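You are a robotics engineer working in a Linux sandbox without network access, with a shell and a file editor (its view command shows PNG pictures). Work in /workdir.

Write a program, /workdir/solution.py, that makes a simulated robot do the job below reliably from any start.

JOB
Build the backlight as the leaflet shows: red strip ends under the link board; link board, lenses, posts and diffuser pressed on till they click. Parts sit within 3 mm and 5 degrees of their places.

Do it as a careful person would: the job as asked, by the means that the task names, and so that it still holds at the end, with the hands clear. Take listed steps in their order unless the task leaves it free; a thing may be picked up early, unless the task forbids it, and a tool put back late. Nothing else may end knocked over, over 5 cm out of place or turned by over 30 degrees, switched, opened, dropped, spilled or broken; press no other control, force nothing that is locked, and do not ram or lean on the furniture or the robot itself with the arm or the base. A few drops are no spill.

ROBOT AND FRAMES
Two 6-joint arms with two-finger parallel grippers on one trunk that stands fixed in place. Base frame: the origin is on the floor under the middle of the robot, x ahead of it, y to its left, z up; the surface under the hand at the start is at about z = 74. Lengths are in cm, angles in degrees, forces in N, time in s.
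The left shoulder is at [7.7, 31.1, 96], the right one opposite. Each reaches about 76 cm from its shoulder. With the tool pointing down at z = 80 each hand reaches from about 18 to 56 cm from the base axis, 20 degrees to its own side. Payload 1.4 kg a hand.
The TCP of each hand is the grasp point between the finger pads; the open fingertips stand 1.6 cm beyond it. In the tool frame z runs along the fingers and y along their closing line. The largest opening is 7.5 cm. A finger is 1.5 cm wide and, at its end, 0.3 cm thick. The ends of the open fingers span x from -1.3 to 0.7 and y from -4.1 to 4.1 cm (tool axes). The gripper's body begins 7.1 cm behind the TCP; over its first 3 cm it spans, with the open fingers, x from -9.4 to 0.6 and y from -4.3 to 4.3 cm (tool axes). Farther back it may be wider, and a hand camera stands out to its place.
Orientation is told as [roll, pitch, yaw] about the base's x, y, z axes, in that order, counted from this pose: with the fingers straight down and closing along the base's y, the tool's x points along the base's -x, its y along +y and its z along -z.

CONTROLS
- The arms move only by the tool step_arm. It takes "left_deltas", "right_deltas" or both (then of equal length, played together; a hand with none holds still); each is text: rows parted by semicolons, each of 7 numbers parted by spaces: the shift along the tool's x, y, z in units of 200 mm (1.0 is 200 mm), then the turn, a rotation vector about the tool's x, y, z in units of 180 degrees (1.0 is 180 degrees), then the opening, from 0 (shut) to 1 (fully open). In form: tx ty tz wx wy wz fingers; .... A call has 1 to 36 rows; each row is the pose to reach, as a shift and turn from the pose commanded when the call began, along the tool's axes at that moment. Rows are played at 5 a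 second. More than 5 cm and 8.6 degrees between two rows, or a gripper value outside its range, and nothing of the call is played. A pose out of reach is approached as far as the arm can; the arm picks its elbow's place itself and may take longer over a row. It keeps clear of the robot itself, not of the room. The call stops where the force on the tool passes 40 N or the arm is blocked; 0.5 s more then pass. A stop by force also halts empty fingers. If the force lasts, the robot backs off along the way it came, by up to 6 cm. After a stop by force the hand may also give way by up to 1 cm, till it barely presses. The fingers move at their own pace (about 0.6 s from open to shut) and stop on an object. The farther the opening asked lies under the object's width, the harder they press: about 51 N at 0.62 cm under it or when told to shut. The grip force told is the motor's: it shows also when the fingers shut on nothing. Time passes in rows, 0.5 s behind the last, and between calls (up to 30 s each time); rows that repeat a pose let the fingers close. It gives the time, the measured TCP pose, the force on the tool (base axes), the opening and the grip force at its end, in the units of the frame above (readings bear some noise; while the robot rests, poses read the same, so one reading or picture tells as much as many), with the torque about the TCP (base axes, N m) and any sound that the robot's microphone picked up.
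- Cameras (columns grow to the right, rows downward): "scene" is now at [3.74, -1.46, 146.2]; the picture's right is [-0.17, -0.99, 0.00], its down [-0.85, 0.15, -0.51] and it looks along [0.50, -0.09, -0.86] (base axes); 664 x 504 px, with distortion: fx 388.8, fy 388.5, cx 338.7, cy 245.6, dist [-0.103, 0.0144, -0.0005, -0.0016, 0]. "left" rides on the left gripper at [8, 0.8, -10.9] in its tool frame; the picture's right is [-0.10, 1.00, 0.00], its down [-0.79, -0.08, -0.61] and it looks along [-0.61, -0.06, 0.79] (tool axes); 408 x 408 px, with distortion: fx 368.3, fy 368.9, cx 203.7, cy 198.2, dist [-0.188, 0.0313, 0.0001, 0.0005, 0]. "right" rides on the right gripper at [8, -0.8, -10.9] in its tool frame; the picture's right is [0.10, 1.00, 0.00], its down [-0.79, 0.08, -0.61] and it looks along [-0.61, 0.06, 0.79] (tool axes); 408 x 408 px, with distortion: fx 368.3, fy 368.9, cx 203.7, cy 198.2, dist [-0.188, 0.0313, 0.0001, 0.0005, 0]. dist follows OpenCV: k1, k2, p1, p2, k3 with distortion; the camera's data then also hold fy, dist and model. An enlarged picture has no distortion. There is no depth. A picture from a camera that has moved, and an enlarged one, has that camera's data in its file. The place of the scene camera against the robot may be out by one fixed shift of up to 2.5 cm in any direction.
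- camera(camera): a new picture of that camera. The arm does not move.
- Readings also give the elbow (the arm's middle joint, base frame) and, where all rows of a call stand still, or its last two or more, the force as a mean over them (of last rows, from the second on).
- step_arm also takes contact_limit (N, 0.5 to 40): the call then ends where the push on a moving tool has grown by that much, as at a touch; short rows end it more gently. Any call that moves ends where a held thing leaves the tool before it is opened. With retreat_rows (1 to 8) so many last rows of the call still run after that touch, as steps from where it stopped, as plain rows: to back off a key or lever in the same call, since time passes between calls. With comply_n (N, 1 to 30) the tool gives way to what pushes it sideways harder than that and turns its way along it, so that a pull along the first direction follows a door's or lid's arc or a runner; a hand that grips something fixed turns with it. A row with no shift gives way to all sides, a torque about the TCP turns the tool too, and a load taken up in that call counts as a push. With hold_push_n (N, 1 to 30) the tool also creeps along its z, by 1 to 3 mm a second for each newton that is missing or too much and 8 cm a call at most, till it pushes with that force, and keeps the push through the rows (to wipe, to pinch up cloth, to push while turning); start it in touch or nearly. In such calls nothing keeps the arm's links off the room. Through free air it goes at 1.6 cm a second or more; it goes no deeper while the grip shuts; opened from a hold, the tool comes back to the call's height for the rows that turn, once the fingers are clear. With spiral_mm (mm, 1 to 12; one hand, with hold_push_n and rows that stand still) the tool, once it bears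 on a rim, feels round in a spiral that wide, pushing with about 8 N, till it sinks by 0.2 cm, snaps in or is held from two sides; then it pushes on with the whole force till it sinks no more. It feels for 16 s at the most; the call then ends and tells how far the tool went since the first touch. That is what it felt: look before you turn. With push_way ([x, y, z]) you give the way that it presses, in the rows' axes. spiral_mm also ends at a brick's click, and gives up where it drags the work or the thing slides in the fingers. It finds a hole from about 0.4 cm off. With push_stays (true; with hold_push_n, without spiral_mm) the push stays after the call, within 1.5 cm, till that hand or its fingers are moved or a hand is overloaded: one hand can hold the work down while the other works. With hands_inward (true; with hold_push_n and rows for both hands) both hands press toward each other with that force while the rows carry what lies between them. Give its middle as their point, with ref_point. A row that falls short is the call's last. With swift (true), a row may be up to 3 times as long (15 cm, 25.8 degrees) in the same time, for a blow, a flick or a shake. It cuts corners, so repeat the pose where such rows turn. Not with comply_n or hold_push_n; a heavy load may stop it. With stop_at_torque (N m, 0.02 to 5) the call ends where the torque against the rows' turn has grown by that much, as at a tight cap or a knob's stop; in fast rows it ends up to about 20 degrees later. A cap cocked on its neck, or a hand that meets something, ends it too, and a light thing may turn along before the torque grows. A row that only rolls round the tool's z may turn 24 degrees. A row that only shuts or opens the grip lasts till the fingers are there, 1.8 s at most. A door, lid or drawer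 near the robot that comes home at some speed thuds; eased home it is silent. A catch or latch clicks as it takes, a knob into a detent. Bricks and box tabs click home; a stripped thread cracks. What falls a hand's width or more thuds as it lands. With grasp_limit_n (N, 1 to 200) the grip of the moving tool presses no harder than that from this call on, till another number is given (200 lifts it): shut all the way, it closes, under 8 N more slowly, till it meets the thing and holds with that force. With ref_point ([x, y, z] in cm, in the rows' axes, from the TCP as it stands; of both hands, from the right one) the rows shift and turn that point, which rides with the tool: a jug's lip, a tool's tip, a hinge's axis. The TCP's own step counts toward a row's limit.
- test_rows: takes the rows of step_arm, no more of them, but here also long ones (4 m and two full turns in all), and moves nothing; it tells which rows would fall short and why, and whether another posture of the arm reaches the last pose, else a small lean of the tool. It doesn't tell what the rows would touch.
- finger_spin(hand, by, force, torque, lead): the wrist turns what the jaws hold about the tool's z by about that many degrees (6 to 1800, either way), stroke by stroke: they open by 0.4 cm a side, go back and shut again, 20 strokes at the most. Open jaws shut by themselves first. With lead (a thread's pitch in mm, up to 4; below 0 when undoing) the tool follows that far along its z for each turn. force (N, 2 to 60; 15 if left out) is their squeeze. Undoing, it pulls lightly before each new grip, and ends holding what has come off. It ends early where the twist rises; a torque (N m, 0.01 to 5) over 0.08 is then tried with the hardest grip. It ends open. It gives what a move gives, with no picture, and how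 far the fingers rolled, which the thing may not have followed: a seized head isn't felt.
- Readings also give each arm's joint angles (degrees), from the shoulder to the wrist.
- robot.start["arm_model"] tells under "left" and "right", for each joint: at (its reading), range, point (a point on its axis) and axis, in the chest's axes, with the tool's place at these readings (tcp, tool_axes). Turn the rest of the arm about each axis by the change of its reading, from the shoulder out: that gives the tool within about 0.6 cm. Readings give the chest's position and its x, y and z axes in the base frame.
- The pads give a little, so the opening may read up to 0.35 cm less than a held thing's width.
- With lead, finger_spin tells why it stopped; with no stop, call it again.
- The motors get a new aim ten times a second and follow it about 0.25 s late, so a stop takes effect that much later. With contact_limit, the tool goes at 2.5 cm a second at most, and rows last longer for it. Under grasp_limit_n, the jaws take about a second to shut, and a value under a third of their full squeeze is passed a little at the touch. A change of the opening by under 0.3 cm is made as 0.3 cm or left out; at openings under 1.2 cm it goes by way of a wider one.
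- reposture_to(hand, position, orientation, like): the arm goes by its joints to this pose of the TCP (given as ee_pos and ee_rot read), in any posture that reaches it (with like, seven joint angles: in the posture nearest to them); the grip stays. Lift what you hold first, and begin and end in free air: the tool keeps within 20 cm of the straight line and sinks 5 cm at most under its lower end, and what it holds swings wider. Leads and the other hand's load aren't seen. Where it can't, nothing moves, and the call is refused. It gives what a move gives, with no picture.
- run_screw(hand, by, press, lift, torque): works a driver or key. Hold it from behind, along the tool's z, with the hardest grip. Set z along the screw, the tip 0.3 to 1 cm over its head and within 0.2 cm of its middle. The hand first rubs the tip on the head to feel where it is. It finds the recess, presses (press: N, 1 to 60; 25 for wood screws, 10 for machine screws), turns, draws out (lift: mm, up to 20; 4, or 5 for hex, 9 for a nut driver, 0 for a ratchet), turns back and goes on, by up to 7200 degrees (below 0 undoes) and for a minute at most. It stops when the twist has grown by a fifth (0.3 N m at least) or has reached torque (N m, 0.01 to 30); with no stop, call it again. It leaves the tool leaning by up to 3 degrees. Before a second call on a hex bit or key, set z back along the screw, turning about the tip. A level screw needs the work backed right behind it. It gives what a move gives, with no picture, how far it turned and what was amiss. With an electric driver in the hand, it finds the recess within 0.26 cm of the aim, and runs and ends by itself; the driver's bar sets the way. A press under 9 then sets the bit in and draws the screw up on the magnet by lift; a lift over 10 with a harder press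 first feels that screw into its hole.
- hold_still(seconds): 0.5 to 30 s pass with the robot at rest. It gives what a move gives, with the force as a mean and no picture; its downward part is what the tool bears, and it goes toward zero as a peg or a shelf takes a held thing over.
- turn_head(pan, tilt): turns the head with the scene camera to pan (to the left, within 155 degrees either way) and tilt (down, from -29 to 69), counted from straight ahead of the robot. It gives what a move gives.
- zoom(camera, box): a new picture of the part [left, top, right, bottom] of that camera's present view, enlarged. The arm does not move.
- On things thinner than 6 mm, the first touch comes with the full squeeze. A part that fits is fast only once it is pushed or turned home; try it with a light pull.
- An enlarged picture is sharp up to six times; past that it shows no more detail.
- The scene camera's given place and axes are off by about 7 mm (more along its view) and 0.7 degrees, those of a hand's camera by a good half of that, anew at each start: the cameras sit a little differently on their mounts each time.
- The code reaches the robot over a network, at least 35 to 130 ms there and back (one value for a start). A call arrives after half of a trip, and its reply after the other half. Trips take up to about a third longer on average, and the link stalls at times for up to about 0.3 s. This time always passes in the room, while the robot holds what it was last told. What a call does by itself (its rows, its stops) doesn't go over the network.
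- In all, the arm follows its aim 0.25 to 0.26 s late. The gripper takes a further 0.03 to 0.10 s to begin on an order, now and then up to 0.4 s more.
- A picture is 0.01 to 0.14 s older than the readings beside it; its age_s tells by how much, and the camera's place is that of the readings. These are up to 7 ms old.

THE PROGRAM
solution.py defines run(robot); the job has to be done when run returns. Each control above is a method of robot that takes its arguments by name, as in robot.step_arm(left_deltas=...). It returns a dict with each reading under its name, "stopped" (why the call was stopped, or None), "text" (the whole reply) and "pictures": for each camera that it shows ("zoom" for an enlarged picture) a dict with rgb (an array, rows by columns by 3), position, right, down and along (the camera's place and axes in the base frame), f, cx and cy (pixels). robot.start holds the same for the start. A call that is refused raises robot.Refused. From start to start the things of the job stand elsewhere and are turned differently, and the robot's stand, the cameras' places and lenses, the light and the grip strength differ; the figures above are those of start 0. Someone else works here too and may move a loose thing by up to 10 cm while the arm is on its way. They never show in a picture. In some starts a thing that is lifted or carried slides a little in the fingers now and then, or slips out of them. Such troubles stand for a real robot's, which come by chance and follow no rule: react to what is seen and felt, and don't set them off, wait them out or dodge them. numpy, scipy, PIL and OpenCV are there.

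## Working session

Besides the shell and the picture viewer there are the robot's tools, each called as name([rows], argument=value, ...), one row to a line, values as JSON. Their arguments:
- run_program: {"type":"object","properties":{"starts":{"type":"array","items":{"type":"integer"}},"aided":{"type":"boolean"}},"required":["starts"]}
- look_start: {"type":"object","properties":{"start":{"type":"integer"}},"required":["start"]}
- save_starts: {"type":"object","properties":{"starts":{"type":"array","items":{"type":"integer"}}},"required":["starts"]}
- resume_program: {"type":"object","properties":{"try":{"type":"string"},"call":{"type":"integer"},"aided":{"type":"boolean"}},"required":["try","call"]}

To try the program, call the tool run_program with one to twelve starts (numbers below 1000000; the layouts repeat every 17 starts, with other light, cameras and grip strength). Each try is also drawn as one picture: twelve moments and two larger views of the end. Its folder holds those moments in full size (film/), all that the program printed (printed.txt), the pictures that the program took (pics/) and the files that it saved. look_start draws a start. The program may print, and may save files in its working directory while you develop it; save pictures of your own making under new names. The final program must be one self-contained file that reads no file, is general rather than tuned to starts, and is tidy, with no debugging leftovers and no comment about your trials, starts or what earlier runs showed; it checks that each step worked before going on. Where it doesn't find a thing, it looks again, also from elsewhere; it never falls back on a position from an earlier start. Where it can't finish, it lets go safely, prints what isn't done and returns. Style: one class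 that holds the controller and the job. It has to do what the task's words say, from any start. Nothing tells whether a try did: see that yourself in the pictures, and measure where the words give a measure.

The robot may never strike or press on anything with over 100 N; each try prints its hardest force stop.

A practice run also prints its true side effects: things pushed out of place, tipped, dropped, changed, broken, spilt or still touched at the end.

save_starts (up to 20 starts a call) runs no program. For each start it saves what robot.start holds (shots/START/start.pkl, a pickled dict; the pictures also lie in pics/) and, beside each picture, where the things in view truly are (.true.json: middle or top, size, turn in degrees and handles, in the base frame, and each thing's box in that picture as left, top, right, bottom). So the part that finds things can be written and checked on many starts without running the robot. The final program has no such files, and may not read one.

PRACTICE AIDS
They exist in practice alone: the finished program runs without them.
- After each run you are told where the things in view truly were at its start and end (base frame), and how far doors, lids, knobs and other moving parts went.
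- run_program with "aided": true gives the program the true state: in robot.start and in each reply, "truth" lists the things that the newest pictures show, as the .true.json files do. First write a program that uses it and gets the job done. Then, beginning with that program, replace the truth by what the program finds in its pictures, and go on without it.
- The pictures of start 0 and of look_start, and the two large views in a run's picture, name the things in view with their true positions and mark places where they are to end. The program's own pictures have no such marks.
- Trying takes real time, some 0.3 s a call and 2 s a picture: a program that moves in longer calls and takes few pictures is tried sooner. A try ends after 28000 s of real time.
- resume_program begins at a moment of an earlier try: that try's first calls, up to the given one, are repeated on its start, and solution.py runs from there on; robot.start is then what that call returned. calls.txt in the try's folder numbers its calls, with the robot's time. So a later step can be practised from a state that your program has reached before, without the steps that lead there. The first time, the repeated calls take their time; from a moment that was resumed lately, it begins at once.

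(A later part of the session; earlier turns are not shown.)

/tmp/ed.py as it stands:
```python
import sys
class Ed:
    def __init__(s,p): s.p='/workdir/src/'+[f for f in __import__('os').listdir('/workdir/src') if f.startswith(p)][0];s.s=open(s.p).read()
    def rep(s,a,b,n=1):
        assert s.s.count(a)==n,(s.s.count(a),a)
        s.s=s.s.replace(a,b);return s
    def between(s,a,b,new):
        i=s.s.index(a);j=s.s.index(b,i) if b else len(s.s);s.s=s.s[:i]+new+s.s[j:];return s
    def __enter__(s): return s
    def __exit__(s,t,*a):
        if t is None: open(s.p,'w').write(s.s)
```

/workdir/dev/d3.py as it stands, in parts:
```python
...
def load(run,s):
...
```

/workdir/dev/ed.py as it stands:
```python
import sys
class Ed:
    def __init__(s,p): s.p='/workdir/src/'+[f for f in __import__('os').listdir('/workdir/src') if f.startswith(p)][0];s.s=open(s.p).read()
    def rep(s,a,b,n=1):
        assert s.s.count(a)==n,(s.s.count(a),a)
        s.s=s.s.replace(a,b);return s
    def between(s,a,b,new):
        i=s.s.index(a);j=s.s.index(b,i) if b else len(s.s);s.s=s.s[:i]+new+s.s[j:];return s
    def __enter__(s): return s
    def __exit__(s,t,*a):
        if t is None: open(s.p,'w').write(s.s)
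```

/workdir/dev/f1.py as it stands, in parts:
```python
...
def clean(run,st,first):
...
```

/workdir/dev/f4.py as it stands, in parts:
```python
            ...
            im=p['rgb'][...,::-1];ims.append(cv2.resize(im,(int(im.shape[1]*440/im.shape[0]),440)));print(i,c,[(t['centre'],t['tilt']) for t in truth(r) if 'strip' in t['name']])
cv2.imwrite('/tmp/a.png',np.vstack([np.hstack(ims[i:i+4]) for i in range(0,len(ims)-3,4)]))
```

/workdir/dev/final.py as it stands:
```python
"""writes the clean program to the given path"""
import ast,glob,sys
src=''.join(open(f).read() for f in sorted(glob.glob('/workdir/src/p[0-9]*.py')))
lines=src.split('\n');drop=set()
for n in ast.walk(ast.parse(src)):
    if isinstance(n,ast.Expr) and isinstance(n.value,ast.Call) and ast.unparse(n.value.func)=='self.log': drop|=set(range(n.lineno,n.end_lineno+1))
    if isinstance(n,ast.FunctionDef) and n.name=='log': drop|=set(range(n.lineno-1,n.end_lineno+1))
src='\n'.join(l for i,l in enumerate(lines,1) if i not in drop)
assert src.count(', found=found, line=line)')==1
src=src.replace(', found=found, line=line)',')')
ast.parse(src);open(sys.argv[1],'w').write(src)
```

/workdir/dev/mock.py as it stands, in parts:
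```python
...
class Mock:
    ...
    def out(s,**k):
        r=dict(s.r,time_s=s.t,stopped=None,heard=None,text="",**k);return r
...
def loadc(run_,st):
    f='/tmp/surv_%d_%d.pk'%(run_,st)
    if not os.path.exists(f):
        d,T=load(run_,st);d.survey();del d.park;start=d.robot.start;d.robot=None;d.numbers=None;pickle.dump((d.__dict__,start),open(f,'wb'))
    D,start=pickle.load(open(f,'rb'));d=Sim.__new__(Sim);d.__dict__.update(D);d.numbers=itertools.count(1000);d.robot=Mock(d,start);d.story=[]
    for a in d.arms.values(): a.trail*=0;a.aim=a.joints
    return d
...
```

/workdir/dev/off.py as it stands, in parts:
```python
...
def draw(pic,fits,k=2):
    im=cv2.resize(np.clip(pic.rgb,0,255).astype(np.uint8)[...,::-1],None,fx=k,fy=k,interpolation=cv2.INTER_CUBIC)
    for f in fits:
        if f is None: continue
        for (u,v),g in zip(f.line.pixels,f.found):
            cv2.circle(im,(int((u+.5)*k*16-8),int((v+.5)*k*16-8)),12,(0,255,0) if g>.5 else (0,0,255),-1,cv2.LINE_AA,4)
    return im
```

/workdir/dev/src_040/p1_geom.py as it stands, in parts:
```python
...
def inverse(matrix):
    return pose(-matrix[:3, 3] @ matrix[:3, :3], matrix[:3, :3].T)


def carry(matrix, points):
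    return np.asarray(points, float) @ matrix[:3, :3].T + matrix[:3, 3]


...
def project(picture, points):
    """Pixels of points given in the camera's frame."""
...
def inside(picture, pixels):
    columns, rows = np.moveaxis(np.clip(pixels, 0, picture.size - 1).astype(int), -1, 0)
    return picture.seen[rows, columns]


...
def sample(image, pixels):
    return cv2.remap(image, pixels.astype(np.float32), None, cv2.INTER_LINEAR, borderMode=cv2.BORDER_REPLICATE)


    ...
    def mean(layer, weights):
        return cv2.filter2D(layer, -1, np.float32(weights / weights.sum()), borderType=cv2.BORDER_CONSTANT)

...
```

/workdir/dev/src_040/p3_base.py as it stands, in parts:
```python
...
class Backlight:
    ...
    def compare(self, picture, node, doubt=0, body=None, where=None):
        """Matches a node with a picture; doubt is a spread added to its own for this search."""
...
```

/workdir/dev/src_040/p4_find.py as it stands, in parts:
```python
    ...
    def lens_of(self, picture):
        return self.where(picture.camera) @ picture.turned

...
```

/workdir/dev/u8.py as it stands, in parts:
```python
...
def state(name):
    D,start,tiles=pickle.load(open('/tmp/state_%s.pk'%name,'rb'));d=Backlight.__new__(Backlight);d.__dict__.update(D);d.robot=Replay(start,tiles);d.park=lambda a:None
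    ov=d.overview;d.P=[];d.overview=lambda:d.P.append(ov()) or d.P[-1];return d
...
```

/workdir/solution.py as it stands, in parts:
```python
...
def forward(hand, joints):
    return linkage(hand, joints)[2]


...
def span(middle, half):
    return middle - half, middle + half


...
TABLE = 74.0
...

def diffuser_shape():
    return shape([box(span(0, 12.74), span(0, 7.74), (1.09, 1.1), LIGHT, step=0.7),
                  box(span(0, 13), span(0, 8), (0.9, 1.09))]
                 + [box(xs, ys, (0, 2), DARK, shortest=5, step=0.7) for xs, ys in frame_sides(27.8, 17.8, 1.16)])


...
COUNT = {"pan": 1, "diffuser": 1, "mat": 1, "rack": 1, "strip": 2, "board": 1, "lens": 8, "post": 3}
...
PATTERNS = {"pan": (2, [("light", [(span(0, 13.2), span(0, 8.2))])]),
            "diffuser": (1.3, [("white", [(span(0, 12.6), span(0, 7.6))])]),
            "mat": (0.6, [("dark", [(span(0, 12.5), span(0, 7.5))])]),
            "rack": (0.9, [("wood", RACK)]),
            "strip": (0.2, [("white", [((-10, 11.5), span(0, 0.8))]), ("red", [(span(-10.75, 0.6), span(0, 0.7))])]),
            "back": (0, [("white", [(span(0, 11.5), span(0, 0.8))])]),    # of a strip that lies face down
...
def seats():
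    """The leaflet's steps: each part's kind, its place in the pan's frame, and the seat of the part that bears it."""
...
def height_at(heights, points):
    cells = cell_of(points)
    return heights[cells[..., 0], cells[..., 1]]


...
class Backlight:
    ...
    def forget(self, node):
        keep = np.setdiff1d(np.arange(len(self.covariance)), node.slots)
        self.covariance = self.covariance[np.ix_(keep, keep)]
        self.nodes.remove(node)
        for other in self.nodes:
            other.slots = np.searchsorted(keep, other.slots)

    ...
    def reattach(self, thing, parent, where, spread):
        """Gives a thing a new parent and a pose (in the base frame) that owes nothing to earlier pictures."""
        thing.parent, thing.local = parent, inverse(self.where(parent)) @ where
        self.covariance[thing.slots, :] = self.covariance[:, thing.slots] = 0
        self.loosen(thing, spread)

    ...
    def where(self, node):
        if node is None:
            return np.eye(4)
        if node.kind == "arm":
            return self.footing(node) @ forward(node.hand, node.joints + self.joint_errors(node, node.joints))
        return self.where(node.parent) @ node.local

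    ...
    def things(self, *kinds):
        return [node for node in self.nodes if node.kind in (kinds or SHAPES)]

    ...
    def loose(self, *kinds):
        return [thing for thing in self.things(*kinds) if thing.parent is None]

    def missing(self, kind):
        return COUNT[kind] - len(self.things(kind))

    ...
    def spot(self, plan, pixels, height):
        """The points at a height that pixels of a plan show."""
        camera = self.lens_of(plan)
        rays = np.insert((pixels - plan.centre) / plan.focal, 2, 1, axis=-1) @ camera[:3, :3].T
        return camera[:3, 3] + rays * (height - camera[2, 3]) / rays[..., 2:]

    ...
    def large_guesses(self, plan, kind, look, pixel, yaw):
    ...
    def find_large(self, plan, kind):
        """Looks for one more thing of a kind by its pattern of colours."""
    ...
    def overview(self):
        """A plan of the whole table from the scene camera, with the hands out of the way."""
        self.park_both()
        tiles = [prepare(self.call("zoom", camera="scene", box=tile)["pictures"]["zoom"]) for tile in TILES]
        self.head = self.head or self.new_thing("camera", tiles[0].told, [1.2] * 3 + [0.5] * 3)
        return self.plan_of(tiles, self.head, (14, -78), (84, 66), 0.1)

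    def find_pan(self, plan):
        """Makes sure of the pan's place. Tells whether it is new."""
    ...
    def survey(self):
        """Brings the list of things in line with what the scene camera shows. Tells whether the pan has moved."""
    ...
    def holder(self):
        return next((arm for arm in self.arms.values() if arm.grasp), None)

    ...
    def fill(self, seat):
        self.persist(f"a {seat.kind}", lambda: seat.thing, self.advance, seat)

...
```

```bash
cd /workdir/dev; export PYTHONPATH=$PYTHONPATH:.; python3 final.py /workdir/solution.py; rm -rf src_040; cp -r ../src src_040; diff <(cat src_038/p*.py) <(cat ../src/p*.py); awk 'length>120' ../solution.py; python3 unused.py
```

```text
600a601
>             "back": (0, [("white", [(span(0, 11.5), span(0, 0.8))])]),    # of a strip that lies face down
627a629,636
> def plain_back(picture, camera, where):
>     """Whether a strip that is said to lie face down is white all along, without red end or yellow lights."""
>     points = np.array([[(x, y, 0) for y in (-0.3, 0, 0.3)] for x in np.arange(-11.2, 11.3, 0.2)])
>     pixels = project(picture, carry(inverse(camera) @ where, points))
>     red, green, blue = sample(picture.rgb, pixels)[inside(picture, pixels)].T
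>     return (red > 1.3 * blue + 15).sum() < 12 and (green > 165).sum() > 0.4 * len(green)
> 
> 
688a698,701
> def table_or_mat(heights):
>     return abs(abs(heights - TABLE - MAT_TOP / 2) - MAT_TOP / 2) < 0.1
> 
> 
700c713
<         safe = borne.all(axis=(0, 2)) & (abs(abs(level - TABLE - MAT_TOP / 2) - MAT_TOP / 2) < 0.1)
---
>         safe = borne.all(axis=(0, 2)) & table_or_mat(level)
809a823,824
>     if kind == "strip" and up[2] < 0:
>         return [((x, 0, 0.55), Y, -Z, 1.8, 0.4, 10.3 - abs(x)) for x in (-10.3, -9, 9, 10.3)]
871a887,903
> # The room that it takes to lay a strip over: its trailing end needs the bare table, the rest may come onto the mat.
> LANE = np.array([(x, y, MAT_TOP * (x < 10)) for x in np.arange(-12.5, 18, 0.7) for y in (-1.8, -0.6, 0.6, 1.8)])
> 
> 
> def laying(hold):
>     """Tool poses that lay a strip, held at one end from its back, face up along x at the origin.
> 
>     It is stood on its other end, which then trails along the lane, so that it pivots between the pads.
>     The hand turns late, or the strip would get steeper and jam on the table.
>     """
>     grip = pose(axes=spin(180 * (hold[0, 3] > 0) * Z)) @ hold
>     pinch, turn = carry(grip, 1.3 * Z), angle(grip[:3, 2], X) + 2
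>     return np.array([pose((11.5 + 6 * (1 - part) ** 2, 0, 0), spin((58 - 54 * part) * Y))
>                      @ pose(pinch - 11.5 * X, spin((54 * part + turn * part ** 2) * Y)) @ shifted(grip, -pinch)
>                      for part in np.linspace(0, 1, 8)])
> 
> 
1101c1133
<             plausible = {"lens": right_way_up, "strip": right_way_round}.get(node.kind)
---
>             plausible = {"lens": right_way_up, "strip": right_way_round if where[2, 2] > 0 else plain_back}.get(node.kind)
1301a1334
>         """Sets the fingers, a second time if a stop may have halted them. Gives their opening."""
1303c1336,1337
<         self.play(arm, [arm.aim] * rows)
---
>         if not self.attempt(self.play, arm, [arm.aim] * rows):
>             self.attempt(self.play, arm, [arm.aim] * rows)
1424,1425c1458,1459
<     def large_guesses(self, plan, kind, pixel, yaw):
<         height = PATTERNS[kind][0]
---
>     def large_guesses(self, plan, kind, look, pixel, yaw):
>         height = PATTERNS[look][0]
1432c1466
<         for roll in (0, 90, -90, 180) if kind == "board" else (0,):
---
>         for roll in {"board": (0, 90, -90, 180), "back": (180,)}.get(look, (0,)):
1441,1445c1475,1480
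<         for score, pixel, yaw in pattern_peaks(masks, plan.seen, plan.cell, PATTERNS[kind][1], 4, 6):
<             self.log("peak", kind, score)
<             if score > 0.2:
<                 guesses = self.large_guesses(plan, kind, pixel, yaw)
<                 thing = self.adopt(plan, guesses, 0.55 if kind == "rack" else 0.6, 0.9 + (kind == "pan"))
---
>         for look in (kind, "back") if kind == "strip" else (kind,):
>             least = {"rack": 0.55, "back": 0.7}.get(look, 0.6)
>             for score, pixel, yaw in pattern_peaks(masks, plan.seen, plan.cell, PATTERNS[look][1], 4, 6):
>                 self.log("peak", look, score)
>                 guesses = self.large_guesses(plan, kind, look, pixel, yaw) if score > 0.2 else ()
>                 thing = self.adopt(plan, guesses, least, 0.9 + (kind == "pan"))
1623a1659,1664
>     def seat_under(self, thing):
>         """The free seat on which a part sits, or None."""
>         place = carry(inverse(self.where(self.pan)), self.where(thing)[:3, 3])
>         free = [seat for seat in self.seats if seat.kind == thing.kind and not seat.thing]
>         return next((seat for seat in free if norm(seat.local[:3, 3] - place) < 0.6), None)
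> 
1745a1787,1802
>     def best_turning(self, options):
>         """Of the grasps on the back of a strip, the one that lays it over most easily; its path may be None."""
>         options = [grasp for grasp in options if grasp.thing.kind == "strip" and grasp.hold[2, 2] > 0]
>         if not options:
>             return None
>         heights = options[0].heights
>         middles = np.array([pose((x, y, TABLE)) for x in range(28, 59, 3) for y in range(-51, 52, 3)])
>         lanes = (middles[:, None] @ turns(15)).reshape(-1, 4, 4)
>         lanes = lanes[clearance(np.where(self.bare & table_or_mat(heights), heights, TABLE + 20), lanes, LANE) > -0.1]
>         for grasp in options:
>             paths = lanes[:, None] @ laying(grasp.hold)
>             paths = paths[np.argsort(self.effort(grasp.arm, paths).sum(axis=1))[:20]]
>             costs = [100] + [self.visit_costs(grasp.arm, path, heights, hand_points(3)).mean() for path in paths]
>             grasp.total, grasp.path = grasp.effort + min(costs), [None, *paths][np.argmin(costs)]
>         return min(options, key=lambda grasp: grasp.total)
> 
1838a1896
>         seat, low = self.seat_under(thing), self.where(arm)
1840c1898,1903
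<         self.check_hold(arm, self.snap(arm, None if SHAPES[thing.kind].radius > 6 else self.where(arm)[:3, 3]))
---
>         if seat and self.observe(self.snap(arm), self.pan, least=0.5) is False:    # it is fast: the pan has come along
>             self.up_to_date = False
>             self.attempt(self.glide, arm, low, 0.5, False)
>             self.leave(arm, seat)
>         else:
>             self.check_hold(arm, self.snap(arm, None if SHAPES[thing.kind].radius > 6 else self.where(arm)[:3, 3]))
1860a1924,1931
>     def leave(self, arm, seat):
>         """Lets go of a part that is on its seat, and draws the hand away."""
>         seat.thing = arm.grasp.thing
>         self.let_go(arm, 0.6)
>         self.reattach(seat.thing, self.pan, self.site(seat), 0.02)
>         self.loosen(self.pan, (0.03, 0.03, 0, 0, 0, 0.1))
>         self.lift(arm)
> 
1889a1961,1970
>     def turn_over(self, arm):
>         """Lays a strip that is held from its back face up on the table."""
>         thing, path = arm.grasp.thing, arm.grasp.path
>         self.go(arm, shifted(path[0], Z))
>         self.forget(thing)
>         arm.grasp, self.up_to_date = None, False
>         self.play(arm, self.rows_along(arm, [self.motor_joints(arm, tool) for tool in path], 0.25))
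>         self.let_go(arm, 1.2)
>         self.lift(arm)
> 
2015c2096,2100
<         self.ease_in(arm, place)
---
>         try:
>             self.ease_in(arm, place)
>         except MISHAPS:
>             if self.clicks == before:    # what has clicked is fast, whatever else went wrong
>                 raise
2025,2028d2109
<         self.let_go(arm, 0.6)
<         self.reattach(thing, self.pan, place(0), 0.02)
<         self.loosen(self.pan, (0.03, 0.03, 0, 0, 0, 0.1))
<         seat.thing = thing
2030c2111
<         self.lift(arm)
---
>         self.leave(arm, seat)
2065c2146
<         self.lift(best.arm, 3)
---
>         self.attempt(self.lift, best.arm, 3)
2106a2188,2189
>             if self.best_turning([grasp]):
>                 return self.unload() if grasp.path is None else self.turn_over(arm)
2118c2201,2202
<         grasp = self.best_grasp(self.candidates(seat.kind), seat)
---
>         options = self.candidates(seat.kind)
>         grasp = self.best_turning(options) or self.best_grasp(options, seat)
            plausible = {"lens": right_way_up, "strip": right_way_round if where[2, 2] > 0 else plain_back}.get(node.kind)Traceback (most recent call last):
  File "/workdir/dev/unused.py", line 2, in <module>
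    s=open(sys.argv[1]).read();t=ast.parse(s)
           ~~~~~~~~^^^
IndexError: list index out of range
```

```bash
cd /workdir/dev; export PYTHONPATH=$PYTHONPATH:.; cat > /tmp/e6.py <<'EOF'
from ed import Ed
with Ed('p3') as e:
    e.rep('''            plausible = {"lens": right_way_up, "strip": right_way_round if where[2, 2] > 0 else plain_back}.get(node.kind)
''','''            checks = {"lens": right_way_up, "strip": right_way_round if where[2, 2] > 0 else plain_back}
            plausible = checks.get(node.kind)
''')
EOF
python3 /tmp/e6.py
cat > f5.py <<'EOF'
"""false backs: best merit of a face-down guess on ordinary tables, with one strip off the list"""
from d3 import *
for run,st in [(9,5),(9,0),(8,1),(9,3),(8,7),(9,10),(9,13),(9,15),(8,12),(9,9)]:
    d,T=load(run,st);plan=d.overview();d.find_pan(plan)
    for k in('diffuser','strip','strip'): d.find_large(plan,k)
    n=len(d.things('strip'));d.forget(d.things('strip')[0]);M=[];d.log=lambda *a:M.append(round(a[-1],2)) if a[0]=='guess' else None
    P=PATTERNS['strip'];PATTERNS['strip']=(0.2,[('red',[(span(0,11),span(0,1))])])
    t=d.find_large(plan,'strip');PATTERNS['strip']=P
    print(run,st,n,t and d.where(t)[2,2],sorted(M)[-4:],flush=True)
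EOF
cat > f6.py <<'EOF'
"""faults injected round the letting go, and a part that is fast on its seat"""
from mock import *
def upto(d,n):
    for s in d.seats[:n]: d.fill(s)
d=loadc(9,5);upto(d,2);R=d.robot;sa=R.step_arm;state={'n':0}
def faulty(**k):
    r=sa(**k);(key,txt),=k.items();w=float(txt.split()[-1])
    if d.clicks and w>0 and state['n']<2: state['n']+=1;r['text']='out of reach: row 1'
    return r
R.step_arm=faulty;R.reposture_to=lambda **k:R.out();d.fill(d.seats[2]);print(' '.join(d.story),bool(d.seats[2].thing),d.holder(),len(d.loose('board')))
R.step_arm=sa;d.story=[];b=d.seats[2].thing;d.reattach(b,None,d.where(b),.1);d.seats[2].thing=None
for a in d.arms.values(): a.aim_known=True;R.cmd[a.hand]=forward(a.hand,a.aim)
d.observe=lambda p,n,*a,**k:not(n is d.pan and k.get('least')==.5)
d.fill(d.seats[2]);print(' '.join(d.story),d.seats[2].thing is b,d.holder(),b.parent is d.pan,d.setbacks)
EOF
python3 f5.py > /tmp/o1 2>&1 & (python3 f6.py; python3 mock.py q 9:9) > /tmp/o2 2>&1; wait; cat /tmp/o1 /tmp/o2 | cut -c1-600; python3 final.py /workdir/solution.py; python3 unused.py ../solution.py; awk 'length>120' ../solution.py
```

```text
9 5 2 None [np.float64(0.46), np.float64(0.46), np.float64(0.5), np.float64(0.54)]
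9 0 2 None [np.float64(0.43), np.float64(0.44), np.float64(0.47), np.float64(0.52)]
8 1 2 None [np.float64(0.49), np.float64(0.5), np.float64(0.51), np.float64(0.54)]
9 3 2 None [np.float64(0.46), np.float64(0.47), np.float64(0.47), np.float64(0.58)]
8 7 2 None [np.float64(0.46), np.float64(0.47), np.float64(0.51), np.float64(0.52)]
9 10 2 -0.9998377381013946 [np.float64(0.55), np.float64(0.87)]
9 13 2 None [np.float64(0.47), np.float64(0.49), np.float64(0.5), np.float64(0.55)]
9 15 2 None [np.float64(0.47), np.float64(0.49), np.float64(0.53), np.float64(0.54)]
8 12 2 None [np.float64(0.46), np.float64(0.47), np.float64(0.49), np.float64(0.53)]
9 9 2 None [np.float64(0.47), np.float64(0.47), np.float64(0.48), np.float64(0.52)]
sL2 | sL9 | bL1 <a pose is out of the left arm's reach> <a pose is out of the left arm's reach> | True None 0
bL1 True None True []
9 cpu 72 t 774 calls 370 pics 214 sR1 | sL2t v0@1.2 sR1 | bR1 | lR0 | lR2 | lR1 | lR1 | lL2 | lL0 v0@0.0 lR0 | lR3 | lL4 v0@0.0 lR0 | pL5 v0@0.0 pR0 | pR2 v1@0.0 pR2 v0@0.0 pR0 | DRAG pL12 v1@0.0 pR3 v0@0.0 pR0 | dR1 | <the backlight is built> 0 []
unused def run
unused def __init__
unused local error_terms {'self'}
unused local footing {'self'}
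unused local rows_along {'self'}
unused local lag {'self'}
unused local bulk {'self'}
unused local easiest_press {'self'}
unused local miss {'self'}
long 0 120
```

```bash
cd /workdir/dev; export PYTHONPATH=$PYTHONPATH:.; cat > f7.py <<'EOF'
from d3 import *
d,T=load(9,10);plan=d.overview();d.find_pan(plan)
for k in('diffuser','strip','strip'): d.find_large(plan,k)
print([d.where(t)[:3,3] for t in d.things('strip')],d.where(d.pan)[:3,3]);d.forget(d.things('strip')[0])
P=PATTERNS['strip'];PATTERNS['strip']=(0.2,[('red',[(span(0,11),span(0,1))])])
t=d.find_large(plan,'strip');W=d.where(t);print(W)
points = np.array([[(x, y, 0) for y in (-0.3, 0, 0.3)] for x in np.arange(-11.2, 11.3, 0.2)])
pixels = project(plan, carry(inverse(d.lens_of(plan)) @ W, points));r,g,b=sample(plan.rgb,pixels)[inside(plan,pixels)].T
print(len(r),(r>1.3*b+15).sum(),np.median(g))
im=draw(plan,[d.compare(plan,t)],2);u,v=(pixels.mean((0,1))*2).astype(int);cv2.imwrite('/tmp/a.png',im[max(v-350,0):v+350,max(u-350,0):u+350])
EOF
python3 f7.py
```

```text
[array([34.61, 20.59, 74.01]), array([40.22, 20.75, 74.01])] [ 40.42 -20.11  73.99]
[[ -1.    -0.01   0.01  52.46]
 [ -0.01   1.    -0.01 -76.43]
 [ -0.01  -0.01  -1.    74.59]
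 [  0.     0.     0.     1.  ]]
309 0 189.202
```

View /tmp/a.png

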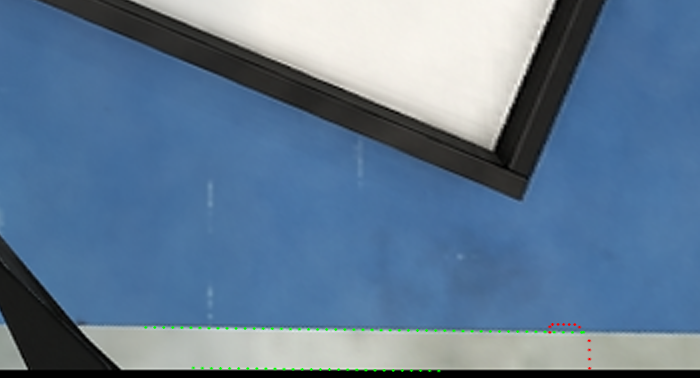

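```bash
cd /workdir/dev; export PYTHONPATH=$PYTHONPATH:.; cat > /tmp/e7.py <<'EOF'
from ed import Ed
with Ed('p4') as e:
    e.rep('''if kind == "strip" else (kind,):
''','''if kind == "strip" and self.oriented else (kind,):
''')
    e.rep('''                guesses = self.large_guesses(plan, kind, look, pixel, yaw) if score > 0.2 else ()
''','''                off_table = look == "back" and height_at(self.beyond, self.spot(plan, pixel, TABLE))
                guesses = self.large_guesses(plan, kind, look, pixel, yaw) if score > 0.2 and not off_table else ()
''')
EOF
python3 /tmp/e7.py
cat > f8.py <<'EOF'
from f1 import *
if sys.argv[1]=='a':
    d,T=load(9,10);d.survey();d.oriented=True;plan=d.overview();d.forget(d.things('strip')[0])
    PATTERNS['strip']=(0.2,[('red',[(span(0,11),span(0,1))])]);print('false back:',d.find_large(plan,'strip'))
else:
    d=clean(38,140,55);d.survey();print(len(d.things('strip')));d.oriented=True;d.survey();print([(d.where(t)[:3,3],d.where(t)[2,2]) for t in d.things('strip')],{k:d.missing(k) for k in COUNT})
EOF
python3 f8.py a > /tmp/o1 2>&1 & python3 f8.py b > /tmp/o2 2>&1; wait; cat /tmp/o1 /tmp/o2 | cut -c1-400
python3 final.py /workdir/solution.py; awk 'length>120' ../solution.py; python3 -m py_compile ../solution.py; grep -c 'self.log' ../solution.py; rm -rf src_041; cp -r ../src src_041; cp ../solution.py solution_041.py; md5sum ../solution.py
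```

```text
false back: None
1
[(array([44.07, 25.94, 74.  ]), np.float64(0.9999738329481448)), (array([43.3 , 27.32, 75.32]), np.float64(-0.9999872606932246))] {'pan': 0, 'diffuser': 0, 'mat': 0, 'rack': 0, 'strip': 0, 'board': 0, 'lens': 0, 'post': 0}
0
250a7089e51f211ffc095773cd881630  ../solution.py
```

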